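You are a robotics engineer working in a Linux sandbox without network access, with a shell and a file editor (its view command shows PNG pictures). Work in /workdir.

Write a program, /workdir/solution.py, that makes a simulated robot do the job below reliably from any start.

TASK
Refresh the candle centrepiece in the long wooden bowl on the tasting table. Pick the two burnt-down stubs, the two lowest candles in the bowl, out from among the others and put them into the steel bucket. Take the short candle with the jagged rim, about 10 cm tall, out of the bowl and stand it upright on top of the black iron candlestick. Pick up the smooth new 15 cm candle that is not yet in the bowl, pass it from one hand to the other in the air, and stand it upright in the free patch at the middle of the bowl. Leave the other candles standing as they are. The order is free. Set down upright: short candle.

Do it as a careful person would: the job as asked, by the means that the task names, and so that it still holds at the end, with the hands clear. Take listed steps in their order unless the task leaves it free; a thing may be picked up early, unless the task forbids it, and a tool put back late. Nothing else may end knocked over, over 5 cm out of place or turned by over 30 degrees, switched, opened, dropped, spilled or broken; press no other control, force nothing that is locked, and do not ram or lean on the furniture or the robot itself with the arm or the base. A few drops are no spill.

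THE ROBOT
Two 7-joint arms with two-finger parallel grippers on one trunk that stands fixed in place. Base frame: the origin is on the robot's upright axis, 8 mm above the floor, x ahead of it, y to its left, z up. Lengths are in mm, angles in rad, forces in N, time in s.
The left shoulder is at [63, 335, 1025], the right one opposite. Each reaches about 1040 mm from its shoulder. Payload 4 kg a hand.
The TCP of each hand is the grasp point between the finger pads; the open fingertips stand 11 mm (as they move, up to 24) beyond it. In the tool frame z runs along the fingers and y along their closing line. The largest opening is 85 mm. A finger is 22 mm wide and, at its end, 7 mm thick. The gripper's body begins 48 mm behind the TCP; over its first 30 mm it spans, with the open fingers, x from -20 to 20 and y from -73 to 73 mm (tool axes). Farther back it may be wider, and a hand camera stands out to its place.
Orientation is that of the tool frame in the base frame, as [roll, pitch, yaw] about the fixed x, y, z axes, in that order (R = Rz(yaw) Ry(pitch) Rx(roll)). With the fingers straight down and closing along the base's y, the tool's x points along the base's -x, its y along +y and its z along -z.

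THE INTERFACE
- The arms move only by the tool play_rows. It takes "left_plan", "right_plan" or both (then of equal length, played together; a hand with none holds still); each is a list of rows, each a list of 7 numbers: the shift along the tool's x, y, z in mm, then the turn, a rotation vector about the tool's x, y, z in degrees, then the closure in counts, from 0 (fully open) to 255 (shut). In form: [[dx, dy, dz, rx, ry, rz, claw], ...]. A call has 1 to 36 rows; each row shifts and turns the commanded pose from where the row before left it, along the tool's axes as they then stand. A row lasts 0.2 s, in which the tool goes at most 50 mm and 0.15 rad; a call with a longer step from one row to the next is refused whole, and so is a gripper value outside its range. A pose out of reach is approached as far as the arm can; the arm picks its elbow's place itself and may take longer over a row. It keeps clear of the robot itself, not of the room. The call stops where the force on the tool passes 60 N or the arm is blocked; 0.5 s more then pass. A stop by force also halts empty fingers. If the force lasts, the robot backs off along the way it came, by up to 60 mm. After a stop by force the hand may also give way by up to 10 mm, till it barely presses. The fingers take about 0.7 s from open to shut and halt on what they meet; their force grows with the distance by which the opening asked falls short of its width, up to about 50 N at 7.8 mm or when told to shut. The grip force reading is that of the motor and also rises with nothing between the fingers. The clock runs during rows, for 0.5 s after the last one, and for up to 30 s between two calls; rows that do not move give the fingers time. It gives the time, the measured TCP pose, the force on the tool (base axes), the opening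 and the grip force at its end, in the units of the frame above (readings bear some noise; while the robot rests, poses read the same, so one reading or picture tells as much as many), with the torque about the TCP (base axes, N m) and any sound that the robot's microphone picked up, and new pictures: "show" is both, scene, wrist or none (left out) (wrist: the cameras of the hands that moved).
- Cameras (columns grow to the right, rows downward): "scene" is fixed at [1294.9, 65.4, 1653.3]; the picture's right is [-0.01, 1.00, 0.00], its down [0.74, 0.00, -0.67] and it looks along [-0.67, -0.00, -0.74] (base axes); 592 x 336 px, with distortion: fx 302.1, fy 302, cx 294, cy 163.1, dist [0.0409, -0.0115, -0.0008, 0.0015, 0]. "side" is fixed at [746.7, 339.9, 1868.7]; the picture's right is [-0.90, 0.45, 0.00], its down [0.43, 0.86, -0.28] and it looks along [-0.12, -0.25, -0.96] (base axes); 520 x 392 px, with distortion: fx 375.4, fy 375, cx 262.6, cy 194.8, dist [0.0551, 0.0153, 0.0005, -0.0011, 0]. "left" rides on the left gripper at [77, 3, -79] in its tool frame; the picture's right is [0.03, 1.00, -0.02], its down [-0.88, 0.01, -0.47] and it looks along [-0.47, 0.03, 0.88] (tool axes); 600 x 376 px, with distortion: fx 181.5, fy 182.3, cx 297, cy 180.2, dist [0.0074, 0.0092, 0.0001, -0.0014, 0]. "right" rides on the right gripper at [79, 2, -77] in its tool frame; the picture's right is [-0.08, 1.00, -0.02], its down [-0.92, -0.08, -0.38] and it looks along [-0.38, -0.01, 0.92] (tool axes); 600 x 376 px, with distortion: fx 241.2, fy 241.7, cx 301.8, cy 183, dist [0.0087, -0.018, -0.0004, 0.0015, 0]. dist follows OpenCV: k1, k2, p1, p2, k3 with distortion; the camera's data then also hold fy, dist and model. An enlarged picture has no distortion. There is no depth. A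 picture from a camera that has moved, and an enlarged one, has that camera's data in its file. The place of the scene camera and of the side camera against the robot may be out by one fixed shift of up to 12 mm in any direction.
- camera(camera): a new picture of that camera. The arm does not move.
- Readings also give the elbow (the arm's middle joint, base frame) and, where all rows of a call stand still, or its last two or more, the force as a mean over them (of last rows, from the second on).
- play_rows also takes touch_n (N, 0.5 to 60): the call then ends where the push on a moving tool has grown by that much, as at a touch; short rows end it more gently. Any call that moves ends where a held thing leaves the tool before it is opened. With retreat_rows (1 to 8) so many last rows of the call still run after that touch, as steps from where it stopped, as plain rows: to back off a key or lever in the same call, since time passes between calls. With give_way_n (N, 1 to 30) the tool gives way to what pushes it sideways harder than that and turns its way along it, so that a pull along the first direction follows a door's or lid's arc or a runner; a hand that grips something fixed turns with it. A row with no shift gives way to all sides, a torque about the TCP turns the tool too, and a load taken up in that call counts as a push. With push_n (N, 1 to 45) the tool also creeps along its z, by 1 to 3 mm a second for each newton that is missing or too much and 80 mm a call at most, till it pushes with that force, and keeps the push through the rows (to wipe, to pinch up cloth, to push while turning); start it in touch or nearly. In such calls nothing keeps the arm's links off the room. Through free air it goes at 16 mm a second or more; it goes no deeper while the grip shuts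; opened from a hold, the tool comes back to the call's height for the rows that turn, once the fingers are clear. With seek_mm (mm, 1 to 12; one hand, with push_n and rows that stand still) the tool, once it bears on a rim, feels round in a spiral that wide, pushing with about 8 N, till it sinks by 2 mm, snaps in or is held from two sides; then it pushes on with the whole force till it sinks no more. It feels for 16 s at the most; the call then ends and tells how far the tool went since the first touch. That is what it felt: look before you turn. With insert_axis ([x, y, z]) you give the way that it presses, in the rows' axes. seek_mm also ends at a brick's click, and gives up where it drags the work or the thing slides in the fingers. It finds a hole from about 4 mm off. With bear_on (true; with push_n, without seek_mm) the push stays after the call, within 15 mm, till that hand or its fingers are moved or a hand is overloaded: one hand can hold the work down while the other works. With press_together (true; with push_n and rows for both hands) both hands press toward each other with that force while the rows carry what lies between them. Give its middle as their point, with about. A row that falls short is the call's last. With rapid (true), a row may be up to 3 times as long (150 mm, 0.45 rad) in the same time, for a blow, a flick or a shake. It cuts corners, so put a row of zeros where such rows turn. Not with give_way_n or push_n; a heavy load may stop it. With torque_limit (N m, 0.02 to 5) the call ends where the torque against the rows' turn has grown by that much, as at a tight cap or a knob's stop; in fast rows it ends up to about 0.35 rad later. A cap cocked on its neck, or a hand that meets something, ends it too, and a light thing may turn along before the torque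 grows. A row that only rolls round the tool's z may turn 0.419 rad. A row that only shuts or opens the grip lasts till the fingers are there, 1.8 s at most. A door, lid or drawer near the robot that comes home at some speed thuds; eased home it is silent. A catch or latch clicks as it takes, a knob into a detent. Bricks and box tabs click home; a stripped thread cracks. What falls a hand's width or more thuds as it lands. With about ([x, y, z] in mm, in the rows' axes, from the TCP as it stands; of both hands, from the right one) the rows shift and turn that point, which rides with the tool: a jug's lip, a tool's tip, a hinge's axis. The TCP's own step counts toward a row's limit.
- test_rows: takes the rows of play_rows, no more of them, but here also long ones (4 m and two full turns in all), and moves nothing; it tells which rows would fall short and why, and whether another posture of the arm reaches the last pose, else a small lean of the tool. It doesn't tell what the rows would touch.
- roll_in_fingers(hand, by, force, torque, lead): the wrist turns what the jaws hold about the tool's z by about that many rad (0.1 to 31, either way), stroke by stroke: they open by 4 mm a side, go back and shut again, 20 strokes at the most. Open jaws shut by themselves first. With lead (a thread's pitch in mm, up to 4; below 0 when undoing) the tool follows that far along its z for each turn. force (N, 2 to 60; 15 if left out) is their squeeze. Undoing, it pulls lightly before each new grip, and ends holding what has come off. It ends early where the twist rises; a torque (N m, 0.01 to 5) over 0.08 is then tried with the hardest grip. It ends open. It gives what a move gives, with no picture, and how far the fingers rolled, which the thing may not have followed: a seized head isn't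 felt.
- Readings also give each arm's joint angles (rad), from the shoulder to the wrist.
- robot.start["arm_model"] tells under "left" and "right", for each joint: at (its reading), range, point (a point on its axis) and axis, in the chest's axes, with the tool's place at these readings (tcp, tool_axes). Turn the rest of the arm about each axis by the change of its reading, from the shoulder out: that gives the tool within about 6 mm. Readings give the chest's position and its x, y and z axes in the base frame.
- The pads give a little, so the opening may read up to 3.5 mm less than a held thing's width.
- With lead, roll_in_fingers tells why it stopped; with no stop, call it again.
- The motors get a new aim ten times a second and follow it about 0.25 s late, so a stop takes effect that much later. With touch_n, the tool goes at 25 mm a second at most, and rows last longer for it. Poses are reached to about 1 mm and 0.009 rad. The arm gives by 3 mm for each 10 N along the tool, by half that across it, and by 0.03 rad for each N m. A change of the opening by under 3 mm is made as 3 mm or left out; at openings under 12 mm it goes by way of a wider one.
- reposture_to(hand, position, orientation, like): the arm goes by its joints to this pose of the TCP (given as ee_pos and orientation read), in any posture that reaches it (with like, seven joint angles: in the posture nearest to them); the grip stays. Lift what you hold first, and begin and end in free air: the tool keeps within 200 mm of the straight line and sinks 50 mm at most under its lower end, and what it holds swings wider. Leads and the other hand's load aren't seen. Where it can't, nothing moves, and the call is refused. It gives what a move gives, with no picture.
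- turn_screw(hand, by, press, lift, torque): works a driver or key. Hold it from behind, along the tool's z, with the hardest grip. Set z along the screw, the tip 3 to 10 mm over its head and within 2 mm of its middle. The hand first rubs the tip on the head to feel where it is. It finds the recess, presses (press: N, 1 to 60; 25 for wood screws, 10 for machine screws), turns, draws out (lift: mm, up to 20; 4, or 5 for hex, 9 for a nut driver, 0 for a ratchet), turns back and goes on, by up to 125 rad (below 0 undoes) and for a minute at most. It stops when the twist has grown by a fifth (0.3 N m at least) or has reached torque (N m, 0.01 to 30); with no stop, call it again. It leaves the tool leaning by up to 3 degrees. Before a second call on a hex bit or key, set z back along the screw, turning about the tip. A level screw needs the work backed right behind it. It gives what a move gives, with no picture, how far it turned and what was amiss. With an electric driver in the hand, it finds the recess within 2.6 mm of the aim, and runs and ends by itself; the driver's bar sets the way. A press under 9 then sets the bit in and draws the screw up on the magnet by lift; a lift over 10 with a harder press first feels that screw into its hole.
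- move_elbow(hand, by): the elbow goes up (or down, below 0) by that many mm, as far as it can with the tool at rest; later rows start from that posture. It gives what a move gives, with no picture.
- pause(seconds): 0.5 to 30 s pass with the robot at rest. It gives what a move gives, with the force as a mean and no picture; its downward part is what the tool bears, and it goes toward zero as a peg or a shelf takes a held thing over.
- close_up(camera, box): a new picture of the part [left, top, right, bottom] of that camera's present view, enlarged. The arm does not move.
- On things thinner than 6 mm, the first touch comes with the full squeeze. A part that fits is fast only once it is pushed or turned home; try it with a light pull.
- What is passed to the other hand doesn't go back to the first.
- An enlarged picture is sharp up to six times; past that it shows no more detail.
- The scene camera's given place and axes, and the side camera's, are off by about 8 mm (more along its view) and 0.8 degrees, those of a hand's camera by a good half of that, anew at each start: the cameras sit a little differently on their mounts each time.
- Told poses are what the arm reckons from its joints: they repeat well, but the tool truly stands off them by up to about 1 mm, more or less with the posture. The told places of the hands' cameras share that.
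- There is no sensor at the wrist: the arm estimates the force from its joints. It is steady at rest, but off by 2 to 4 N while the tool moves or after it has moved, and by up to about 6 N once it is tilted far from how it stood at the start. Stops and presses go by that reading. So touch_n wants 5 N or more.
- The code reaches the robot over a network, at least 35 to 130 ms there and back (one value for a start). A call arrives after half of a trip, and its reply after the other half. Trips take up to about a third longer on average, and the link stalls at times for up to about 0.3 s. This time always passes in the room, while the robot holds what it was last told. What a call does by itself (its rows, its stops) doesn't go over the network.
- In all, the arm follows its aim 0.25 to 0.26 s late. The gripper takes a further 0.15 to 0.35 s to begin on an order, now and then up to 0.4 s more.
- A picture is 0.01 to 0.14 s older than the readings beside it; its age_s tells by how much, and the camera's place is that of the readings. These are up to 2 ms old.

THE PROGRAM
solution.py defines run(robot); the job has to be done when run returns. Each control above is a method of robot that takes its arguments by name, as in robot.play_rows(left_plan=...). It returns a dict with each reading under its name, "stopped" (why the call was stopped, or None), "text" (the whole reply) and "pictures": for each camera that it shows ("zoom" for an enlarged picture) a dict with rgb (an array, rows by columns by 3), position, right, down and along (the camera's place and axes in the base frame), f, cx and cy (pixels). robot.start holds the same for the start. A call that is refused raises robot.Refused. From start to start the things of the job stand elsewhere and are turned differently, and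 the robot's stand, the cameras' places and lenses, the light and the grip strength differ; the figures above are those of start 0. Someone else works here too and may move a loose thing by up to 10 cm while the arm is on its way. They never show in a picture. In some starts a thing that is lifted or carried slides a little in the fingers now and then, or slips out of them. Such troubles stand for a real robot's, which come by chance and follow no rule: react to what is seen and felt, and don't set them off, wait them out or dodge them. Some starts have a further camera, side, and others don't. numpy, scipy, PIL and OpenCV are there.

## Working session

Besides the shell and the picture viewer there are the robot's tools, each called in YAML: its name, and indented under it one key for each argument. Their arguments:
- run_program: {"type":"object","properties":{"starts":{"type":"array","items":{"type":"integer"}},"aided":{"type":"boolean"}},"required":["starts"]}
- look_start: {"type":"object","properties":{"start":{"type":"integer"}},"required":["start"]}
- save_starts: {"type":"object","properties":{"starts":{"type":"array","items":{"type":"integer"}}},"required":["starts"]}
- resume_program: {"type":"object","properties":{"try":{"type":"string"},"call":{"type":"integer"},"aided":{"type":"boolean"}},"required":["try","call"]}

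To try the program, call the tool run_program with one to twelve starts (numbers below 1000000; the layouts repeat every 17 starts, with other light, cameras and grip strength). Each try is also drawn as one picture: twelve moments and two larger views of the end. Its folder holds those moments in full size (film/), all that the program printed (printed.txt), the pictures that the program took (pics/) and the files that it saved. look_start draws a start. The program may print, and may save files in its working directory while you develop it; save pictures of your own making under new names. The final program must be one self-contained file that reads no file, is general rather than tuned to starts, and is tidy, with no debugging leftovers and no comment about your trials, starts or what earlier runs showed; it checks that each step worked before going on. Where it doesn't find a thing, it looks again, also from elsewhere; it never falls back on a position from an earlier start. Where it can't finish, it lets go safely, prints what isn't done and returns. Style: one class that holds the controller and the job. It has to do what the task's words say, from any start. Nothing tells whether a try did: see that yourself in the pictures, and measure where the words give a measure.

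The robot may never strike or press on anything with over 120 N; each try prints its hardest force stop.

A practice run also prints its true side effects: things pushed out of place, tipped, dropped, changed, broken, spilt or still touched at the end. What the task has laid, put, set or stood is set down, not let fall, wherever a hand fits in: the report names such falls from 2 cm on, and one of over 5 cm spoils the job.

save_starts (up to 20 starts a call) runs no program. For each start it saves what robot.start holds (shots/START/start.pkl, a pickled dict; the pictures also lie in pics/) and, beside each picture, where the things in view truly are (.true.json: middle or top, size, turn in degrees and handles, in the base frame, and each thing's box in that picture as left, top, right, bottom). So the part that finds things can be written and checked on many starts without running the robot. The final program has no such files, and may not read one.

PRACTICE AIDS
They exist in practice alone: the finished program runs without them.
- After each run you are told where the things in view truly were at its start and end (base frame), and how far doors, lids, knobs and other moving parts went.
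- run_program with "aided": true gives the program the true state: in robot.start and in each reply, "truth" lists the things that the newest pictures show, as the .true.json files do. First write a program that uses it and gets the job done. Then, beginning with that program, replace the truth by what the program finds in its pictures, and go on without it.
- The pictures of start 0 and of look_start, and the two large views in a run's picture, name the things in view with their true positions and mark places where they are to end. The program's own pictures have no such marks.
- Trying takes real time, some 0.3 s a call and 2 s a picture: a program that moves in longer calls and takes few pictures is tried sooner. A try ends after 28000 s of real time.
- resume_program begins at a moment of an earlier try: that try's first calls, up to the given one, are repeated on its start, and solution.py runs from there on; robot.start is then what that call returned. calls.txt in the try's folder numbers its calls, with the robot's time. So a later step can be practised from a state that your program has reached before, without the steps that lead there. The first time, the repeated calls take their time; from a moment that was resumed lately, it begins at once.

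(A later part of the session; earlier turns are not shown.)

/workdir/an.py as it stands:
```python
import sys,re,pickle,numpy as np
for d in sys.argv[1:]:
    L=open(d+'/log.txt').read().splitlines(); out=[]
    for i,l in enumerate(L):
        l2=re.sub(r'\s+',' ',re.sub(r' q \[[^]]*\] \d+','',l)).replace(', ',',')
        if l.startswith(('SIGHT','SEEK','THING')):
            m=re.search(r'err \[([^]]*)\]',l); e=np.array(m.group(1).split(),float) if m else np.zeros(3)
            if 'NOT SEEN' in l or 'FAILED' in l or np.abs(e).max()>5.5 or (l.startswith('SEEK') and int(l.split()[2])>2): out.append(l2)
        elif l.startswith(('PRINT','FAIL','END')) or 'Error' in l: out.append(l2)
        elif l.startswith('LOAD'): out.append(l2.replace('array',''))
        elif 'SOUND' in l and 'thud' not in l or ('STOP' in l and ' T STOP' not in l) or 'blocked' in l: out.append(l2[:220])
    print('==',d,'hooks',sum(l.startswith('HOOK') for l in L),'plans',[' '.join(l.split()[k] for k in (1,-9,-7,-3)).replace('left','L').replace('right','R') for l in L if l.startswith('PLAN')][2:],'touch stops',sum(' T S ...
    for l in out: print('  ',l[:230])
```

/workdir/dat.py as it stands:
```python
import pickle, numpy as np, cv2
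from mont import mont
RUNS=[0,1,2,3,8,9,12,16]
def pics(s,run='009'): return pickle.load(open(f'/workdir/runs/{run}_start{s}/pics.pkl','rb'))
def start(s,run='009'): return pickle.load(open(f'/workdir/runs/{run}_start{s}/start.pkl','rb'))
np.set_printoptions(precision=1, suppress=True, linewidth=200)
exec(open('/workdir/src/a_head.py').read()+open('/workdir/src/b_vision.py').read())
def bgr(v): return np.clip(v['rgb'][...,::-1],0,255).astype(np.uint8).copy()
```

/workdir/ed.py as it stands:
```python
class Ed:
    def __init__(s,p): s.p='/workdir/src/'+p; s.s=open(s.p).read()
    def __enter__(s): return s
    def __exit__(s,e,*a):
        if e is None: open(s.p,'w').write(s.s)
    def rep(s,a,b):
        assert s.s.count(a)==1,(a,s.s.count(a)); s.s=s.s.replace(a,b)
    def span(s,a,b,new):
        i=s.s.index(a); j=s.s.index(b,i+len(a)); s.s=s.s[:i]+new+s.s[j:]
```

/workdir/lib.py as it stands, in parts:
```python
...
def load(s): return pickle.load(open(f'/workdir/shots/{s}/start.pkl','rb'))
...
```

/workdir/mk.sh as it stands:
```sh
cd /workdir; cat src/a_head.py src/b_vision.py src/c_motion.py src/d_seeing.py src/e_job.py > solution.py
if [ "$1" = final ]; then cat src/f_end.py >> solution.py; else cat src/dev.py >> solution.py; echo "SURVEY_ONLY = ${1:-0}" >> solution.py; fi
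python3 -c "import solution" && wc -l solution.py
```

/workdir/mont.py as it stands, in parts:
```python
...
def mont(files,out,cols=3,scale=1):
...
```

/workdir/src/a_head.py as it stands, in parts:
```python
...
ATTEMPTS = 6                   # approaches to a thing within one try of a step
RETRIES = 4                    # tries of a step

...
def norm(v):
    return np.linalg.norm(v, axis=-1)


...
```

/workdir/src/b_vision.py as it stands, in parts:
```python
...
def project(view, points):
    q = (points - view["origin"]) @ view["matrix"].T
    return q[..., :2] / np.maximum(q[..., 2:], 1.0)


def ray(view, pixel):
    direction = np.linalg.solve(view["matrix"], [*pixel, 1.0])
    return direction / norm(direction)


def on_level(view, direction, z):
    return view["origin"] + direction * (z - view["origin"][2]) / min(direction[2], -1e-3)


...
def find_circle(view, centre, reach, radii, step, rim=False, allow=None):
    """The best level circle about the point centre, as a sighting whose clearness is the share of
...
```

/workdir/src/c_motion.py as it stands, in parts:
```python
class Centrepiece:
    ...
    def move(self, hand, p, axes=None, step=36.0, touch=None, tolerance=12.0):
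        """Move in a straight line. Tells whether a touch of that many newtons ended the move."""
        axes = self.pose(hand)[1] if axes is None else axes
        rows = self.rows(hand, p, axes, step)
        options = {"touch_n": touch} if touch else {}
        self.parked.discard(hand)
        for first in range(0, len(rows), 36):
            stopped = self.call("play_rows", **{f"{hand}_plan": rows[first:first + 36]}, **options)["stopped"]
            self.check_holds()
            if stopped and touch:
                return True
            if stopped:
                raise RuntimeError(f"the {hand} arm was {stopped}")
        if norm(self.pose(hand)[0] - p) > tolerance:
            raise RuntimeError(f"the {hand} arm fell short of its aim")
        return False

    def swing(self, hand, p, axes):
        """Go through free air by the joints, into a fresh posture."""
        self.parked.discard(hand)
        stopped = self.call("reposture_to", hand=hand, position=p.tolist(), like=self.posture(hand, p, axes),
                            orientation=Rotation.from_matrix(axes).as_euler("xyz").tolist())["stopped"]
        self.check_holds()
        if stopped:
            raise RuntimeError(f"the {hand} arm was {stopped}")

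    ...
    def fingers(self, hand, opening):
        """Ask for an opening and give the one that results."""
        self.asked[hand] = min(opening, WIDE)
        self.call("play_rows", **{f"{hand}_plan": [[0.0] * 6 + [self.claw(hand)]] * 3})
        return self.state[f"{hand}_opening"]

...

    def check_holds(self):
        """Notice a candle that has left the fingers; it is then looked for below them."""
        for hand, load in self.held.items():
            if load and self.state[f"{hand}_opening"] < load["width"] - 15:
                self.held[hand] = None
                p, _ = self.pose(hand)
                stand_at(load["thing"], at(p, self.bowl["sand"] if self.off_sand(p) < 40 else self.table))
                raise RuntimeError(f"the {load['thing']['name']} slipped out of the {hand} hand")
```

```bash
cd /workdir && cat mont.py; cat > u13.py <<'EOF'
from dat import *
import glob,sys
ims=[]
for d in sorted(glob.glob('runs/018_*')):
    P=pickle.load(open(d+'/pics.pkl','rb'))
    for k,v in enumerate(P):
        if 'seat_jagged/unmoved' in v['tag']:
            v=dict(v,rgb=v['rgb'].astype(np.float32)); mark=v['centre']; radii=np.arange(0.92*45,1.09*45,1.0)
            res=[]
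            for off in ([0,0,0],[25,0,0],[-25,0,0],[0,25,0],[0,-25,0],[40,0,0],[-40,0,0],[0,40,0],[0,-40,0]):
                c=find_circle(v,mark+off,12,radii,1.25); e=on_level(v,ray(v,c[1]),mark[2])-mark-off
                res.append(f"{c[2]:.2f}/{norm(e):.0f}")
            print(d,res)
            im=bgr(v)
            for a in np.linspace(0,6.28,24): cv2.circle(im,tuple(project(v,mark+45*np.array([np.cos(a),np.sin(a),0])).astype(int)),2,(0,255,0),-1)
            ims.append(im)
mont(ims,6,260)
EOF
python3 u13.py
```

```text
import cv2,numpy as np,sys
def mont(files,out,cols=3,scale=1):
    ims=[cv2.imread(f) if isinstance(f,str) else f for f in files]
    h=max(i.shape[0] for i in ims);w=max(i.shape[1] for i in ims)
    rows=(len(ims)+cols-1)//cols
    M=np.zeros((rows*h,cols*w,3),np.uint8)
    for k,i in enumerate(ims):
        M[k//cols*h:k//cols*h+i.shape[0],k%cols*w:k%cols*w+i.shape[1]]=i
    if scale!=1: M=cv2.resize(M,None,fx=scale,fy=scale,interpolation=cv2.INTER_CUBIC if scale>1 else cv2.INTER_AREA)
    cv2.imwrite(out,M)
if __name__=='__main__':
    mont(sys.argv[4:],sys.argv[1],int(sys.argv[2]),float(sys.argv[3]))
runs/018_start104 ['0.49/1', '0.28/14', '0.28/3', '0.41/11', '0.30/11', '0.06/10', '0.27/11', '0.20/13', '0.02/14']
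runs/018_start105 ['0.51/3', '0.24/4', '0.17/11', '0.26/12', '0.22/11', '0.23/13', '0.08/15', '0.10/11', '0.03/14']
runs/018_start107 ['0.48/1', '0.27/15', '0.22/13', '0.40/12', '0.31/12', '0.19/14', '0.09/11', '0.24/12', '0.00/11']
runs/018_start109 ['0.51/2', '0.22/12', '0.31/10', '0.40/11', '0.28/11', '0.19/12', '0.06/13', '0.22/12', '0.03/16']
runs/018_start112 ['0.46/2', '0.19/13', '0.31/11', '0.30/12', '0.39/12', '0.14/13', '0.09/16', '0.13/16', '0.17/14']
runs/018_start113 ['0.51/2', '0.37/16', '0.24/6', '0.42/13', '0.33/11', '0.14/16', '0.08/14', '0.17/16', '0.01/12']
runs/018_start114 ['0.46/1', '0.21/16', '0.31/12', '0.34/12', '0.39/11', '0.14/12', '0.14/16', '0.08/12', '0.23/16']
runs/018_start115 ['0.48/1', '0.28/16', '0.27/12', '0.45/7', '0.26/11', '0.09/15', '0.05/13', '0.24/12', '0.02/8']
runs/018_start116 ['0.47/1', '0.31/13', '0.18/12', '0.41/13', '0.29/11', '0.06/15', '0.18/9', '0.17/14', '0.06/12']
runs/018_start117 ['0.47/12', '0.22/12', '0.28/11', '0.35/12', '0.44/11', '0.18/10', '0.03/12', '0.05/12', '0.14/14']
runs/018_start118 ['0.55/1', '0.28/16', '0.21/15', '0.22/12', '0.36/12', '0.15/15', '0.05/10', '0.09/12', '0.24/16']
runs/018_start119 ['0.47/2', '0.22/14', '0.32/12', '0.40/14', '0.30/11', '0.19/16', '0.04/8', '0.25/14', '0.07/16']Traceback (most recent call last):
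  File "/workdir/u13.py", line 17, in <module>
    mont(ims,6,260)
    ~~~~^^^^^^^^^^^
  File "/workdir/mont.py", line 10, in mont
    cv2.imwrite(out,M)
    ~~~~~~~~~~~^^^^^^^
cv2.error: OpenCV(4.12.0) :-1: error: (-5:Bad argument) in function 'imwrite'
> Overload resolution failed:
>  - Expected 'filename' to be a str or path-like object
>  - Expected 'filename' to be a str or path-like object
```

```bash
cd /workdir && sed -i "s|^mont(ims,6,260)|mont([cv2.resize(i,(260,260)) for i in ims],'v/a.png',6)|" u13.py && python3 u13.py >/dev/null
```

```text
(no output)
```

View /workdir/v/a.png

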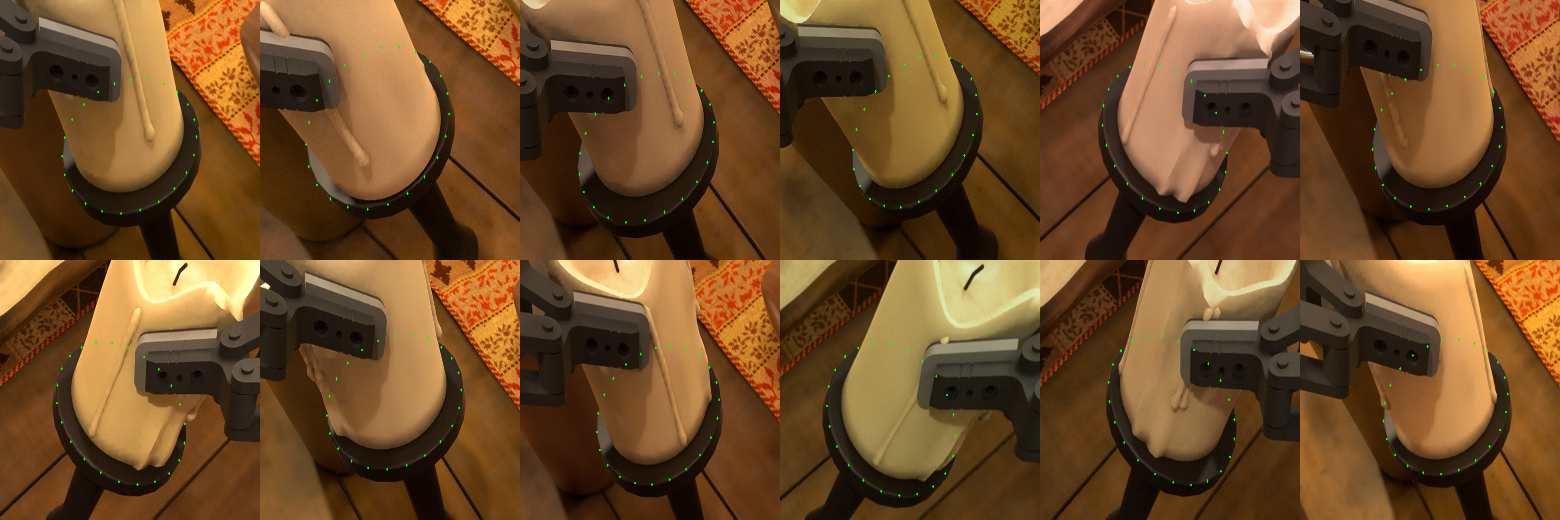

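```bash
cd /workdir && cat > /tmp/e.py <<'EOF'
from ed import Ed
with Ed('c_motion.py') as e:
    e.rep('''**options)["stopped"]
            self.check_holds()''','''**options)["stopped"]
            self.check_holds(stopped)''')
    e.rep('''.tolist())["stopped"]
        self.check_holds()''','''.tolist())["stopped"]
        self.check_holds(stopped)''')
    e.rep('''    def check_holds(self):
        """Notice a candle that has left the fingers; it is then looked for below them."""
        for hand, load in self.held.items():
''','''    def check_holds(self, stopped):
        """Notice a candle that has left the fingers; it is then looked for below them."""
        for hand, load in self.held.items():
            if load and "left the tool" in (stopped or ""):
                self.fingers(hand, 0.0)
''')
with Ed('a_head.py') as e:
    e.rep('RETRIES = 4 ','RETRIES = 6 ')
EOF
PYTHONPATH=. python3 /tmp/e.py && sh mk.sh 0
```

```text
1161 solution.py
```

run_program:
  starts: [121,122,123,124,125,126,127,128,129,130,131,132]
  aided: true

```text
start 121: the program ran to its end; ended at 445 s after 278 calls; force stops 0; side effects: none; picture: runs/019_start121/film.png
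truly, at the start (base frame, mm): candle stub middle [900.0, 175.0, 833.0], turned 135.0 degrees; steel spittoon middle [591.0, 385.0, 834.0], turned -177.0 degrees; candle stub middle [987.0, 112.0, 829.0], turned 120.0 degrees; short ragged candle middle [940.0, 260.0, 855.0], turned 134.0 degrees; iron candlestick middle [608.0, 148.0, 859.0], turned -171.0 degrees; new pillar candle middle [629.0, -109.0, 833.0], turned -155.0 degrees; dough bowl's middle top [978.0, -127.0, 803.0], turned -174.0 degrees
truly, at the end (base frame, mm): candle stub middle [578.0, 384.0, 792.0], turned 107.0 degrees; steel spittoon middle [592.0, 385.0, 834.0], turned -177.0 degrees; candle stub middle [590.0, 391.0, 844.0], turned 123.0 degrees; short ragged candle middle [608.0, 149.0, 1013.0], turned 122.0 degrees; iron candlestick middle [608.0, 148.0, 859.0], turned -171.0 degrees; new pillar candle middle [940.0, -123.0, 878.0], turned 138.0 degrees; dough bowl's middle top [978.0, -127.0, 803.0], turned -174.0 degrees
Done: put the first stub into the bucket.
Done: put the second stub into the bucket.
Done: stand the new candle in the bowl's middle.
Done: stand the jagged candle on the candlestick.

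start 122: the program ran to its end; ended at 509 s after 294 calls; force stops 0; side effects: none; picture: runs/019_start122/film.png
truly, at the start (base frame, mm): candle stub middle [918.0, 3.0, 829.0], turned -163.0 degrees; steel spittoon middle [600.0, 250.0, 830.0], turned -163.0 degrees; candle stub middle [1013.0, -59.0, 825.0], turned 165.0 degrees; short ragged candle middle [968.0, 90.0, 852.0], turned 95.0 degrees; iron candlestick middle [611.0, -2.0, 856.0], turned 171.0 degrees; new pillar candle middle [645.0, -263.0, 829.0], turned -177.0 degrees; dough bowl's middle top [968.0, -297.0, 799.0], turned -178.0 degrees
truly, at the end (base frame, mm): candle stub middle [589.0, 256.0, 788.0], turned 177.0 degrees; steel spittoon middle [599.0, 250.0, 830.0], turned -163.0 degrees; candle stub middle [577.0, 259.0, 841.0], turned 159.0 degrees; short ragged candle middle [611.0, -2.0, 1009.0], turned 78.0 degrees; iron candlestick middle [611.0, -2.0, 856.0], turned 171.0 degrees; new pillar candle middle [960.0, -287.0, 875.0], turned 110.0 degrees; dough bowl's middle top [968.0, -297.0, 799.0], turned -178.0 degrees
Done: put the first stub into the bucket.
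Done: put the second stub into the bucket.
Done: stand the new candle in the bowl's middle.
Done: stand the jagged candle on the candlestick.

start 123: the program ran to its end; ended at 525 s after 310 calls; force stops 0; side effects: none; picture: runs/019_start123/film.png
truly, at the start (base frame, mm): candle stub middle [887.0, 19.0, 841.0], turned 151.0 degrees; steel spittoon middle [637.0, 283.0, 842.0], turned 160.0 degrees; candle stub middle [982.0, -57.0, 837.0], turned 133.0 degrees; short ragged candle middle [939.0, 90.0, 863.0], turned 117.0 degrees; iron candlestick middle [591.0, 37.0, 867.0], turned 168.0 degrees; new pillar candle middle [592.0, -230.0, 841.0], turned 161.0 degrees; dough bowl's middle top [923.0, -286.0, 811.0], turned 178.0 degrees
truly, at the end (base frame, mm): candle stub middle [619.0, 287.0, 800.0], turned 128.0 degrees; steel spittoon middle [635.0, 283.0, 842.0], turned 160.0 degrees; candle stub middle [643.0, 292.0, 852.0], turned 144.0 degrees; short ragged candle middle [590.0, 38.0, 1021.0], turned 122.0 degrees; iron candlestick middle [591.0, 37.0, 867.0], turned 168.0 degrees; new pillar candle middle [912.0, -276.0, 886.0], turned 91.0 degrees; dough bowl's middle top [923.0, -286.0, 811.0], turned 178.0 degrees
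Done: put the first stub into the bucket.
Done: put the second stub into the bucket.
Done: stand the new candle in the bowl's middle.
Done: stand the jagged candle on the candlestick.

start 124: the program ran to its end; ended at 498 s after 293 calls; force stops 0; side effects: none; picture: runs/019_start124/film.png
truly, at the start (base frame, mm): candle stub middle [909.0, 120.0, 834.0], turned 164.0 degrees; steel spittoon middle [615.0, 384.0, 835.0], turned 171.0 degrees; candle stub middle [1007.0, 55.0, 830.0], turned 175.0 degrees; short ragged candle middle [973.0, 191.0, 856.0], turned 144.0 degrees; iron candlestick middle [617.0, 113.0, 860.0], turned 180.0 degrees; new pillar candle middle [614.0, -140.0, 833.0], turned 174.0 degrees; dough bowl's middle top [950.0, -190.0, 803.0], turned 179.0 degrees
truly, at the end (base frame, mm): candle stub middle [598.0, 386.0, 792.0], turned 151.0 degrees; steel spittoon middle [615.0, 384.0, 835.0], turned 171.0 degrees; candle stub middle [606.0, 384.0, 844.0], turned 179.0 degrees; short ragged candle middle [616.0, 113.0, 1014.0], turned 127.0 degrees; iron candlestick middle [617.0, 113.0, 860.0], turned 180.0 degrees; new pillar candle middle [940.0, -181.0, 879.0], turned 104.0 degrees; dough bowl's middle top [950.0, -190.0, 803.0], turned 179.0 degrees
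Done: put the first stub into the bucket.
Done: put the second stub into the bucket.
Done: stand the new candle in the bowl's middle.
Done: stand the jagged candle on the candlestick.

start 125: the program ran to its end; ended at 503 s after 295 calls; force stops 0; side effects: none; picture: runs/019_start125/film.png
truly, at the start (base frame, mm): candle stub middle [874.0, -74.0, 838.0], turned 97.0 degrees; steel spittoon middle [596.0, 210.0, 839.0], turned 175.0 degrees; candle stub middle [976.0, -134.0, 834.0], turned -169.0 degrees; short ragged candle middle [936.0, 12.0, 860.0], turned 175.0 degrees; iron candlestick middle [578.0, -43.0, 864.0], turned -174.0 degrees; new pillar candle middle [558.0, -297.0, 838.0], turned 161.0 degrees; dough bowl's middle top [898.0, -374.0, 808.0], turned 175.0 degrees
truly, at the end (base frame, mm): candle stub middle [580.0, 214.0, 797.0], turned 123.0 degrees; steel spittoon middle [595.0, 210.0, 839.0], turned 175.0 degrees; candle stub middle [590.0, 216.0, 850.0], turned -161.0 degrees; short ragged candle middle [577.0, -43.0, 1018.0], turned 175.0 degrees; iron candlestick middle [578.0, -43.0, 864.0], turned -174.0 degrees; new pillar candle middle [891.0, -362.0, 883.0], turned 90.0 degrees; dough bowl's middle top [898.0, -374.0, 808.0], turned 175.0 degrees
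Done: put the first stub into the bucket.
Done: put the second stub into the bucket.
Done: stand the new candle in the bowl's middle.
Done: stand the jagged candle on the candlestick.

start 126: the program ran to its end; ended at 628 s after 405 calls; force stops 0; side effects: none; picture: runs/019_start126/film.png
truly, at the start (base frame, mm): candle stub middle [884.0, 51.0, 845.0], turned -163.0 degrees; steel spittoon middle [602.0, 316.0, 846.0], turned 163.0 degrees; candle stub middle [990.0, 17.0, 841.0], turned 132.0 degrees; short ragged candle middle [928.0, 144.0, 867.0], turned 152.0 degrees; iron candlestick middle [587.0, 76.0, 871.0], turned -161.0 degrees; new pillar candle middle [599.0, -192.0, 844.0], turned 166.0 degrees; dough bowl's middle top [930.0, -236.0, 814.0], turned 180.0 degrees
truly, at the end (base frame, mm): candle stub middle [598.0, 317.0, 803.0], turned -161.0 degrees; steel spittoon middle [601.0, 316.0, 846.0], turned 163.0 degrees; candle stub middle [578.0, 312.0, 856.0], turned 142.0 degrees; short ragged candle middle [585.0, 76.0, 1025.0], turned 156.0 degrees; iron candlestick middle [587.0, 76.0, 871.0], turned -161.0 degrees; new pillar candle middle [919.0, -226.0, 890.0], turned 94.0 degrees; dough bowl's middle top [930.0, -236.0, 814.0], turned 180.0 degrees
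Done: put the first stub into the bucket.
Trouble while trying to put the second stub into the bucket: the stub slipped out of the left hand.
Done: put the second stub into the bucket.
Done: stand the new candle in the bowl's middle.
Done: stand the jagged candle on the candlestick.

start 127: the program ran to its end; ended at 467 s after 305 calls; force stops 0; side effects: none; picture: runs/019_start127/film.png
truly, at the start (base frame, mm): candle stub middle [893.0, 334.0, 833.0], turned -159.0 degrees; steel spittoon middle [588.0, 568.0, 834.0], turned 176.0 degrees; candle stub middle [1004.0, 282.0, 829.0], turned -124.0 degrees; short ragged candle middle [937.0, 427.0, 855.0], turned 138.0 degrees; iron candlestick middle [604.0, 326.0, 860.0], turned -172.0 degrees; new pillar candle middle [617.0, 67.0, 833.0], turned 164.0 degrees; dough bowl's middle top [966.0, 46.0, 803.0], turned -176.0 degrees
truly, at the end (base frame, mm): candle stub middle [583.0, 566.0, 792.0], turned -160.0 degrees; steel spittoon middle [587.0, 568.0, 834.0], turned 176.0 degrees; candle stub middle [571.0, 561.0, 845.0], turned -64.0 degrees; short ragged candle middle [602.0, 331.0, 1013.0], turned 141.0 degrees; iron candlestick middle [604.0, 326.0, 860.0], turned -172.0 degrees; new pillar candle middle [926.0, 64.0, 878.0], turned -129.0 degrees; dough bowl's middle top [966.0, 46.0, 803.0], turned -176.0 degrees
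Done: put the first stub into the bucket.
Done: put the second stub into the bucket.
Done: stand the new candle in the bowl's middle.
Done: stand the jagged candle on the candlestick.

start 128: the program ran to its end; ended at 441 s after 272 calls; force stops 0; side effects: none; picture: runs/019_start128/film.png
truly, at the start (base frame, mm): candle stub middle [912.0, -302.0, 836.0], turned 108.0 degrees; steel spittoon middle [650.0, 11.0, 837.0], turned -169.0 degrees; candle stub middle [1002.0, -351.0, 832.0], turned -140.0 degrees; short ragged candle middle [965.0, -219.0, 858.0], turned 144.0 degrees; iron candlestick middle [631.0, -268.0, 862.0], turned -179.0 degrees; new pillar candle middle [589.0, -525.0, 836.0], turned 172.0 degrees; dough bowl's middle top [926.0, -596.0, 806.0], turned 175.0 degrees
truly, at the end (base frame, mm): candle stub middle [654.0, 6.0, 795.0], turned 132.0 degrees; steel spittoon middle [651.0, 12.0, 837.0], turned -169.0 degrees; candle stub middle [640.0, 4.0, 847.0], turned -47.0 degrees; short ragged candle middle [632.0, -266.0, 1016.0], turned 163.0 degrees; iron candlestick middle [631.0, -268.0, 862.0], turned -179.0 degrees; new pillar candle middle [919.0, -584.0, 881.0], turned 95.0 degrees; dough bowl's middle top [926.0, -596.0, 806.0], turned 175.0 degrees
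Done: put the first stub into the bucket.
Done: put the second stub into the bucket.
Done: stand the new candle in the bowl's middle.
Done: stand the jagged candle on the candlestick.

start 129: the program ran to its end; ended at 463 s after 271 calls; force stops 0; side effects: none; picture: runs/019_start129/film.png
truly, at the start (base frame, mm): candle stub middle [888.0, -111.0, 835.0], turned -156.0 degrees; steel spittoon middle [627.0, 206.0, 836.0], turned -178.0 degrees; candle stub middle [978.0, -183.0, 831.0], turned 69.0 degrees; short ragged candle middle [957.0, -34.0, 857.0], turned 146.0 degrees; iron candlestick middle [591.0, -83.0, 861.0], turned -173.0 degrees; new pillar candle middle [574.0, -331.0, 835.0], turned 169.0 degrees; dough bowl's middle top [914.0, -414.0, 805.0], turned 175.0 degrees
truly, at the end (base frame, mm): candle stub middle [609.0, 214.0, 794.0], turned -164.0 degrees; steel spittoon middle [624.0, 207.0, 836.0], turned -178.0 degrees; candle stub middle [608.0, 217.0, 850.0], turned 81.0 degrees; short ragged candle middle [591.0, -82.0, 1015.0], turned 144.0 degrees; iron candlestick middle [591.0, -83.0, 861.0], turned -173.0 degrees; new pillar candle middle [905.0, -403.0, 880.0], turned 99.0 degrees; dough bowl's middle top [914.0, -415.0, 805.0], turned 175.0 degrees
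Done: put the first stub into the bucket.
Done: put the second stub into the bucket.
Done: stand the new candle in the bowl's middle.
Done: stand the jagged candle on the candlestick.

start 130: the program ran to its end; ended at 739 s after 583 calls; force stops 0; side effects: none; picture: runs/019_start130/film.png
truly, at the start (base frame, mm): candle stub middle [880.0, 168.0, 830.0], turned -162.0 degrees; steel spittoon middle [595.0, 413.0, 831.0], turned -170.0 degrees; candle stub middle [976.0, 122.0, 826.0], turned -168.0 degrees; short ragged candle middle [926.0, 249.0, 852.0], turned 80.0 degrees; iron candlestick middle [591.0, 167.0, 857.0], turned -165.0 degrees; new pillar candle middle [590.0, -88.0, 830.0], turned -169.0 degrees; dough bowl's middle top [938.0, -133.0, 800.0], turned -178.0 degrees
truly, at the end (base frame, mm): candle stub middle [841.0, 73.0, 838.0], turned -107.0 degrees; steel spittoon middle [595.0, 413.0, 831.0], turned -170.0 degrees; candle stub middle [906.0, 135.0, 826.0], turned -172.0 degrees; short ragged candle middle [593.0, 164.0, 1010.0], turned 107.0 degrees; iron candlestick middle [591.0, 167.0, 857.0], turned -165.0 degrees; new pillar candle middle [928.0, -123.0, 875.0], turned 122.0 degrees; dough bowl's middle top [938.0, -133.0, 800.0], turned -178.0 degrees
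Trouble while trying to put the first stub into the bucket: the stub slipped out of the left hand.
Trouble while trying to put the first stub into the bucket: the stub is not to be seen standing.
Trouble while trying to put the first stub into the bucket: the stub is not to be seen standing.
Trouble while trying to put the first stub into the bucket: the stub is not to be seen standing.
Trouble while trying to put the first stub into the bucket: the stub is not to be seen standing.
Trouble while trying to put the first stub into the bucket: the stub is not to be seen standing.
NOT DONE: put the first stub into the bucket (the stub is not to be seen standing).
Trouble while trying to put the second stub into the bucket: the left arm fell short of its aim.
Trouble while trying to put the second stub into the bucket: there is no free place to slide the stub to.
Trouble while trying to put the second stub into the bucket: there is no free place to slide the stub to.
Trouble while trying to put the second stub into the bucket: there is no free place to slide the stub to.
Trouble while trying to put the second stub into the bucket: there is no free place to slide the stub to.
Trouble while trying to put the second stub into the bucket: there is no free place to slide the stub to.
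NOT DONE: put the second stub into the bucket (there is no free place to slide the stub to).
Done: stand the new candle in the bowl's middle.
Done: stand the jagged candle on the candlestick.

start 131: the program ran to its end; ended at 496 s after 306 calls; force stops 0; side effects: none; picture: runs/019_start131/film.png
truly, at the start (base frame, mm): candle stub middle [895.0, -119.0, 830.0], turned -159.0 degrees; steel spittoon middle [640.0, 191.0, 831.0], turned -171.0 degrees; candle stub middle [990.0, -196.0, 826.0], turned 156.0 degrees; short ragged candle middle [950.0, -39.0, 852.0], turned 170.0 degrees; iron candlestick middle [604.0, -87.0, 856.0], turned 177.0 degrees; new pillar candle middle [596.0, -339.0, 829.0], turned -175.0 degrees; dough bowl's middle top [920.0, -424.0, 799.0], turned 175.0 degrees
truly, at the end (base frame, mm): candle stub middle [625.0, 196.0, 788.0], turned -167.0 degrees; steel spittoon middle [638.0, 191.0, 831.0], turned -171.0 degrees; candle stub middle [617.0, 197.0, 843.0], turned 162.0 degrees; short ragged candle middle [602.0, -89.0, 1010.0], turned 165.0 degrees; iron candlestick middle [604.0, -87.0, 856.0], turned 177.0 degrees; new pillar candle middle [912.0, -413.0, 875.0], turned 108.0 degrees; dough bowl's middle top [920.0, -424.0, 799.0], turned 175.0 degrees
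Done: put the first stub into the bucket.
Done: put the second stub into the bucket.
Done: stand the new candle in the bowl's middle.
Trouble while trying to stand the jagged candle on the candlestick: the jagged candle slipped out of the right hand.
Done: stand the jagged candle on the candlestick.

start 132: the program ran to its end; ended at 560 s after 353 calls; force stops 0; side effects: none; picture: runs/019_start132/film.png
truly, at the start (base frame, mm): candle stub middle [881.0, 119.0, 833.0], turned 95.0 degrees; steel spittoon middle [603.0, 395.0, 834.0], turned 162.0 degrees; candle stub middle [976.0, 59.0, 829.0], turned 137.0 degrees; short ragged candle middle [925.0, 207.0, 855.0], turned -163.0 degrees; iron candlestick middle [596.0, 134.0, 859.0], turned -167.0 degrees; new pillar candle middle [585.0, -130.0, 833.0], turned -176.0 degrees; dough bowl's middle top [929.0, -171.0, 803.0], turned -179.0 degrees
truly, at the end (base frame, mm): candle stub middle [590.0, 392.0, 792.0], turned 92.0 degrees; steel spittoon middle [603.0, 395.0, 834.0], turned 162.0 degrees; candle stub middle [600.0, 398.0, 844.0], turned 157.0 degrees; short ragged candle middle [594.0, 130.0, 1013.0], turned -175.0 degrees; iron candlestick middle [596.0, 134.0, 859.0], turned -167.0 degrees; new pillar candle middle [918.0, -161.0, 878.0], turned 116.0 degrees; dough bowl's middle top [929.0, -171.0, 803.0], turned -179.0 degrees
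Done: put the first stub into the bucket.
Done: put the second stub into the bucket.
Done: stand the new candle in the bowl's middle.
Done: stand the jagged candle on the candlestick.
```

```bash
cd /workdir && python3 an.py runs/019_* | grep -vE "PRINT Done|LOAD|SEEK [0-9]+ [0-9] .*tilt 0|END" | cut -c1-200 | head -70; awk '/^PLAN/{n++} n>=3{print} /not to be seen standing/{exit}' runs/019_start130/log.txt | sed -e 's/ q \[[^]]*\] [0-9]* / /;s/, /,/g;s/  */ /g' | cut -c1-170 | head -20
```

```text
== runs/019_start121 hooks 1 plans ['stub 25.1 L 54.0', 'stub -3.6 L 38.0', 'stub 27.5 L 58.0', 'new 96.8 L 46.0', 'jagged 34.2 L 24.0'] touch stops 2 things 12
== runs/019_start122 hooks 2 plans ['stub 21.2 L 42.0', 'stub -36.6 R 26.0', 'stub 5.8 L 26.0', 'stub 26.5 L 50.0', 'new 92.7 L 46.0', 'jagged 36.8 L 27.0'] touch stops 2 things 12
== runs/019_start123 hooks 2 plans ['stub 22.3 L 46.0', 'stub -15.1 L 26.0', 'stub -1.5 L 26.0', 'stub 22.5 L 54.0', 'new 101.9 L 46.0', 'jagged 44.6 R 24.0'] touch stops 2 things 12
== runs/019_start124 hooks 2 plans ['stub 32.2 L 54.0', 'stub -3.0 L 30.0', 'stub 2.9 L 38.0', 'stub 26.7 L 58.0', 'new 94.9 L 46.0', 'jagged 39.1 L 27.0'] touch stops 2 things 12
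== runs/019_start125 hooks 1 plans ['stub 26.4 L 46.0', 'stub 37.1 L 54.0', 'stub -7.3 R 26.0', 'stub 21.5 L 50.0', 'new 90.3 L 46.0', 'jagged 43.3 R 24.0'] touch stops 2 things 12
   SIGHT 45 stub 25 NOT SEEN
== runs/019_start126 hooks 3 plans ['stub 18.6 L 58.0', 'stub -3.5 L 34.0', 'stub -4.9 L 42.0', 'stub 21.0 L 58.0', 'stub -4.0 L 34.0', 'stub 24.2 L 54.0', 'stub 22.9 L 58.0', 'new 101.9 L 46.0', 'jag
   SIGHT 68 tall candle 12 NOT SEEN
   SEEK 69 5 tall candle [1023.7 -96.9 989.5]
   SIGHT 81 tall candle 12 NOT SEEN
   SEEK 82 4 tall candle [1023.3 -96.8 989.8]
   SIGHT 97 stub 25 NOT SEEN
   SIGHT 103 tall candle 12 NOT SEEN
   play l 359.2 [877.3,42.8,920.7] o 58.4 F [-0.3,-1.0,-0.3] STOP stopped in row 8 (left hand): the held thing left the tool; the commanded pose is now the measured one 
   PRINT Trouble while trying to put the second stub into the bucket: the stub slipped out of the left hand.
== runs/019_start127 hooks 2 plans ['stub 22.4 L 58.0', 'stub -7.0 L 34.0', 'stub -4.4 L 42.0', 'stub 21.4 L 46.0', 'new 118.4 R 46.0', 'jagged 38.1 L 27.0'] touch stops 2 things 12
   SIGHT 77 tall candle 12 NOT SEEN
   SEEK 78 3 tall candle [1049.7 191.5 977. ]
== runs/019_start128 hooks 1 plans ['stub 17.4 R 58.0', 'stub -4.0 R 38.0', 'stub 21.2 R 54.0', 'new 34.9 L 22.0', 'jagged 38.8 R 27.0'] touch stops 2 things 12
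== runs/019_start129 hooks 1 plans ['stub 24.3 L 42.0', 'stub -15.1 R 26.0', 'stub 22.6 L 42.0', 'new 83.9 L 46.0', 'jagged 41.8 R 24.0'] touch stops 2 things 12
== runs/019_start130 hooks 1 plans ['stub 23.7 L 58.0', 'stub -4.4 L 42.0', 'stub 6.0 L 54.0', 'stub 6.1 L 54.0', 'stub 5.9 L 54.0', 'stub 6.1 L 54.0', 'stub 5.9 L 54.0', 'new 97.3 L 46.0', 'jagged 14
   SIGHT 45 stub 110 [881. 168.2 851.1] err [1. 0.2 6.1] tilt 0
   SIGHT 46 stub 25 [880.1 168. 851.1] err [ 0.1 -0. 6.1] tilt 0
   SIGHT 47 stub 25 [880.3 168.1 851.1] err [0.3 0.1 6.1] tilt 0
   play l 122.4 [828.7,184.7,1087.7] o 0.0 F [-1.5,0.4,-0.4] STOP stopped in row 11 (left hand): the held thing left the tool; the commanded pose is now the measured one [('SOUND','thud')]
   PRINT Trouble while trying to put the first stub into the bucket: the stub slipped out of the left hand.
   SEEK 48 17 FAILED the stub is not to be seen standing [828.7 184.7 851.1]
   PRINT Trouble while trying to put the first stub into the bucket: the stub is not to be seen standing.
   SEEK 65 17 FAILED the stub is not to be seen standing [828.7 184.7 851.1]
   PRINT Trouble while trying to put the first stub into the bucket: the stub is not to be seen standing.
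   SEEK 82 14 FAILED the stub is not to be seen standing [828.7 184.7 851.1]
   PRINT Trouble while trying to put the first stub into the bucket: the stub is not to be seen standing.
   SEEK 96 16 FAILED the stub is not to be seen standing [828.7 184.7 851.1]
   PRINT Trouble while trying to put the first stub into the bucket: the stub is not to be seen standing.
   SEEK 112 14 FAILED the stub is not to be seen standing [828.7 184.7 851.1]
   PRINT Trouble while trying to put the first stub into the bucket: the stub is not to be seen standing.
   PRINT NOT DONE: put the first stub into the bucket (the stub is not to be seen standing).
   SIGHT 128 stub 12 NOT SEEN
   SEEK 129 7 FAILED the stub is not to be seen standing [828.7 184.7 851.1]
   SIGHT 138 tall candle 12 NOT SEEN
   PRINT Trouble while trying to put the second stub into the bucket: the left arm fell short of its aim.
   SIGHT 146 stub 12 NOT SEEN
   SEEK 147 5 FAILED the stub is not to be seen standing [828.7 184.7 851.1]
   SIGHT 154 tall candle 12 NOT SEEN
   SEEK 155 3 tall candle [1025. 10.1 976.2]
   PRINT Trouble while trying to put the second stub into the bucket: there is no free place to slide the stub to.
   SIGHT 161 stub 12 NOT SEEN
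   SEEK 162 5 FAILED the stub is not to be seen standing [828.7 184.7 851.1]
   SIGHT 169 tall candle 12 NOT SEEN
   SEEK 170 3 tall candle [1024.8 10.4 977. ]
   PRINT Trouble while trying to put the second stub into the bucket: there is no free place to slide the stub to.
   SIGHT 177 stub 12 NOT SEEN
   SEEK 178 4 FAILED the stub is not to be seen standing [828.7 184.7 851.1]
   SIGHT 184 tall candle 12 NOT SEEN
   SEEK 185 3 tall candle [1024.8 10.3 976.6]
   PRINT Trouble while trying to put the second stub into the bucket: there is no free place to slide the stub to.
   SIGHT 191 stub 12 NOT SEEN
   SEEK 192 5 FAILED the stub is not to be seen standing [828.7 184.7 851.1]
   SIGHT 199 tall candle 12 NOT SEEN
   SEEK 200 3 tall candle [1024.8 10.1 976.9]
   PRINT Trouble while trying to put the second stub into the bucket: there is no free place to slide the stub to.
   SIGHT 205 stub 12 NOT SEEN
   SEEK 206 5 FAILED the stub is not to be seen standing [828.7 184.7 851.1]
   SIGHT 213 tall candle 12 NOT SEEN
   SEEK 214 3 tall candle [1025. 10.4 976.3]
   PRINT Trouble while trying to put the second stub into the bucket: there is no free place to slide the stub to.
   PRINT NOT DONE: put the second stub into the bucket (there is no free place to slide the stub to).
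   SIGHT 234 stub 12 NOT SEEN
   SEEK 235 5 FAILED the stub is not to be seen standing [828.7 184.7 851.1]
== runs/019_start131 hooks 1 plans ['stub 15.1 L 38.0', 'stub -20.6 R 30.0', 'stub 12.8 L 38.0', 'new 86.2 L 46.0', 'jagged 44.8 R 24.0', 'jagged 43.7 R 24.0'] touch stops 2 things 12
PLAN stub score 19.4 room 23.7 hand left yaw 20.8 pitch 58.0 lead 7.0
play l 100.9 [819.0,160.8,1089.2] o 85.2 F [-0.6,-1.0,-2.3] 
SIGHT 45 stub 110 [881. 168.2 851.1] err [1. 0.2 6.1] tilt 0
play l 108.5 [842.4,151.2,924.0] o 85.2 F [0.0,0.8,-0.9] T 
SIGHT 46 stub 25 [880.1 168. 851.1] err [ 0.1 -0. 6.1] tilt 0
play l 109.7 [846.0,155.4,914.6] o 85.2 F [0.1,-0.5,-0.8] 
play l 113.5 [875.6,166.8,851.2] o 85.2 F [-1.3,0.9,-0.2] T 
SIGHT 47 stub 25 [880.3 168.1 851.1] err [0.3 0.1 6.1] tilt 0
play l 115.8 [875.6,166.3,851.6] o 74.8 F [-1.1,0.8,0.0] 
play l 117.0 [876.5,167.4,857.0] o 74.8 F [-1.1,0.1,-2.3] 
play l 119.5 [877.2,167.1,923.2] o 74.8 F [-1.3,0.6,-3.3] 
play l 122.4 [828.7,184.7,1087.7] o 0.0 F [-1.5,0.4,-0.4] STOP stopped in row 11 (left hand): the held thing left the tool; the commanded pose is now the measured one [('
play l 123.5 [828.7,184.7,1087.7] o 0.0 F [-0.8,0.6,-0.8] 
PRINT Trouble while trying to put the first stub into the bucket: the stub slipped out of the left hand.
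play l 125.7 [828.7,184.7,1087.6] o 85.2 F [-0.9,0.6,-0.8] 
repo l 129.1 [499.6,640.4,1300.0] o 85.2 F [0.6,-0.4,-0.6] 
play l 133.1 [679.7,313.4,1088.4] o 85.2 F [0.0,1.9,-0.2] 
play l 136.3 [677.3,75.6,1089.7] o 85.2 F [-0.4,0.3,0.3] 
play l 139.9 [778.2,355.2,1088.3] o 85.2 F [0.3,0.4,0.1] 
play l 143.1 [589.0,203.6,1089.9] o 85.2 F [1.0,1.2,-1.3] 
```

```bash
cd /workdir && cat > u14.py <<'EOF'
from dat import *
P=pics(130,'019')
sel=[k for k,v in enumerate(P) if 'seek' in v['tag'] and 'pick' in v['tag'] and v['reach']>100 and v['t']>130][:8]
print(sel,[P[k]['t'] for k in sel]); print([t for t in P[sel[1]]['truth'] if 'stub' in t['name']])
mont([cv2.resize(bgr(P[k]),(380,380)) for k in sel],'v/a.png',4)
EOF
python3 u14.py
```

```text
[48, 50, 52, 54, 56, 57, 58, 61] [133.1, 136.3, 139.9, 143.1, 146.4, 149.1, 152.2, 156.6]
[{'name': 'candle stub', 'centre': [844.0, 87.0, 837.0], 'size': [74.0, 75.0, 60.0], 'yaw': -145.0, 'tilt': 89, 'foot_top_z': [785.0, 890.0]}, {'name': 'candle stub', 'centre': [976.0, 122.0, 826.0], 'size': [76.0, 77.0, 52.0], 'yaw': -168.0, 'tilt': 0, 'foot_top_z': [800.0, 852.0]}]
```

View /workdir/v/a.png

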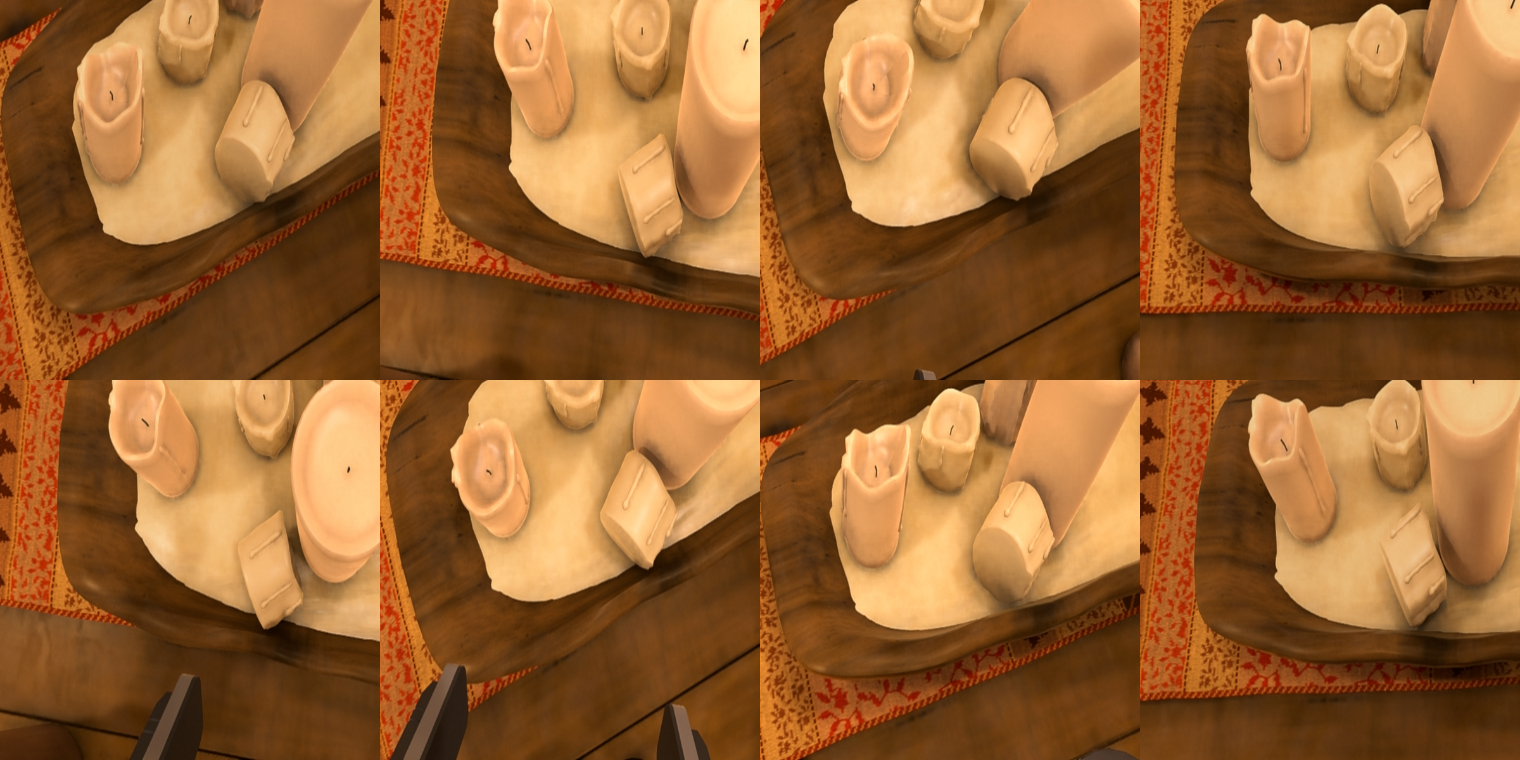

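```bash
cd /workdir && grep -B14 "fell short of its aim" runs/019_start130/log.txt | sed -e 's/ q \[[^]]*\] [0-9]* / /;s/, /,/g;s/  */ /g' | cut -c1-220; grep -B4 "slipped out" runs/019_start131/log.txt | sed -e 's/ q \[[^]]*\] [0-9]* / /;s/, /,/g;s/  */ /g' | cut -c1-150; grep -h SHORT runs/01[89]*/log.txt | cut -c1-250 | sort | uniq -c | head
```

```text
SEEK 139 2 tall candle [1025. 10. 976.6]
PLAN stub score -7.7 room -4.4 hand left yaw -16.9 pitch 42.0 lead 7.0
HOOK left [-74.8 5.2] [-39.9 45. -14. ] [-33.9 -15.7 0.9] 11
play l 344.3 [893.0,137.9,1087.2] o 85.2 F [0.9,0.7,-1.2] 
SIGHT 142 stub 110 [978. 117.1 839.1] err [ 2. -4.9 2.1] tilt 0
play l 350.7 [906.0,136.6,956.6] o 85.2 F [-0.2,2.7,-1.2] T 
SIGHT 143 stub 25 [976.9 117.9 839.1] err [ 0.9 -4.1 2.1] tilt 0
play l 352.7 [905.7,136.7,956.8] o 28.0 F [0.1,1.5,-0.7] 
play l 355.6 [943.4,102.0,892.9] o 28.0 F [0.5,1.3,-1.0] 
play l 359.6 [943.3,102.5,854.8] o 28.0 F [0.7,0.4,-0.1] T 
play l 361.1 [943.7,102.4,855.6] o 17.6 F [0.2,1.0,2.1] 
play l 364.9 [874.0,114.3,863.1] o 14.8 F [8.3,4.2,3.9] T 
play l 367.4 [876.3,117.8,864.7] o 27.6 F [5.2,1.5,0.5] 
play l 369.9 [869.5,108.2,903.0] o 28.0 F [0.5,1.3,-1.7] 
PRINT Trouble while trying to put the second stub into the bucket: the left arm fell short of its aim.
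play r 405.3 [947.4,-43.3,862.9] o 73.5 F [-0.2,0.0,1.1] 
play r 406.2 [948.3,-42.9,867.3] o 73.5 F [0.7,1.1,-2.5] 
play r 408.4 [947.7,-43.7,927.7] o 0.0 F [0.8,1.7,-0.6] STOP stopped in row 7 (right hand): the held thing left the tool; the commanded pose is now th
play r 409.5 [948.0,-43.5,927.7] o 0.0 F [0.8,1.9,-0.5] 
PRINT Trouble while trying to stand the jagged candle on the candlestick: the jagged candle slipped out of the right hand.
      1 SHORT ['right hand out of reach, approached as far as the arm can: row 10 (row 10: joint 7 at its end (1 is at the shoulder); short by 3.0 mm and 0.017 rad)']
```

```bash
cd /workdir && cat lay.py | head -40; cat u11.py
```

```text
import pickle,glob,json,re,numpy as np,types
np.set_printoptions(precision=1, suppress=True, linewidth=200)
# tall candles in the patch frame (x ahead, y left), heights above the sand
TALL=[(59,-396,122),(-11,-184,128),(-40,-328,143),(-34,150,165),(93,140,186),(52,-119,188)]
def truth(s):
    T={}
    for f in glob.glob(f'/workdir/shots/{s}/pics/*.true.json'):
        d=json.load(open(f)); d=d if isinstance(d,list) else d.get('things',d)
        for t in d: T[(t['name'],tuple(t['size']))]=t
    return list(T.values())
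def fill(j,T,S):
    g=lambda n:[t for t in T if n in t['name']]
    m=g('middle')[0]; a=np.radians(m['yaw']-180); R=np.array([[np.cos(a),-np.sin(a)],[np.sin(a),np.cos(a)]]); sand=m['top'][2]
    j.table=sand-45; j.bowl={'xy':np.array(m['top'][:2])-40*R[:,1],'axes':R,'half':np.array([125.,465]),'sand':sand}
    mk=lambda n,t:S.make_thing(n,S.at(t['centre'],t['foot_top_z'][1]-S.SIZES[n][2]),t['foot_top_z'][0])
    j.stubs=[mk('stub',t) for t in sorted(g('stub'),key=lambda t:t['size'][2])]
    j.jagged,j.new,j.bucket,j.stick=(mk(n,g(k)[0]) for n,k in (('jagged candle','ragged'),('new candle','new'),('bucket','spittoon'),('candlestick','iron')))
    j.things=j.stubs+[j.jagged]+[S.make_thing('tall candle',S.at(m['top'][:2]+R@[x,y],sand+h-10),sand) for x,y,h in TALL]+[j.bucket,j.stick,j.new]
    j.ceiling=max(t['top'] for t in j.things); j.taker=j.nearer_hand(j.free_patch())
def job(s,S):
    j=S.Centrepiece(types.SimpleNamespace(start=pickle.load(open(f'/workdir/shots/{s}/start.pkl','rb')))); fill(j,truth(s),S); return j
from lay import *
import solution as S
from multiprocessing import Pool
def one(s):
    j=job(s,S); A,B=j.stubs; j.things=[t for t in j.things if t is not B]; out=[s]
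    for k in range(6):
        g=j.plan_grasp(A)
        if g['room']>=9: out.append(f"grasp {g['hand'][0]} {g['room']:.0f}"); break
        goal=j.plan_slide(A); p=j.plan_pinch(A,goal); R=p['axes']; w=S.capped(goal-A['xy'],200 if p['firm'] else 35); A['xy']=A['xy']+w
        out.append(f"{p['hand'][0]}{np.degrees([np.arcsin(-R[2,2]),np.arcsin(R[2,1])]).round().astype(int)} room {p['room']:.0f} {w.round().astype(int)}")
    return out
for r in Pool(4).map(one,range(17)): print(*r)
```

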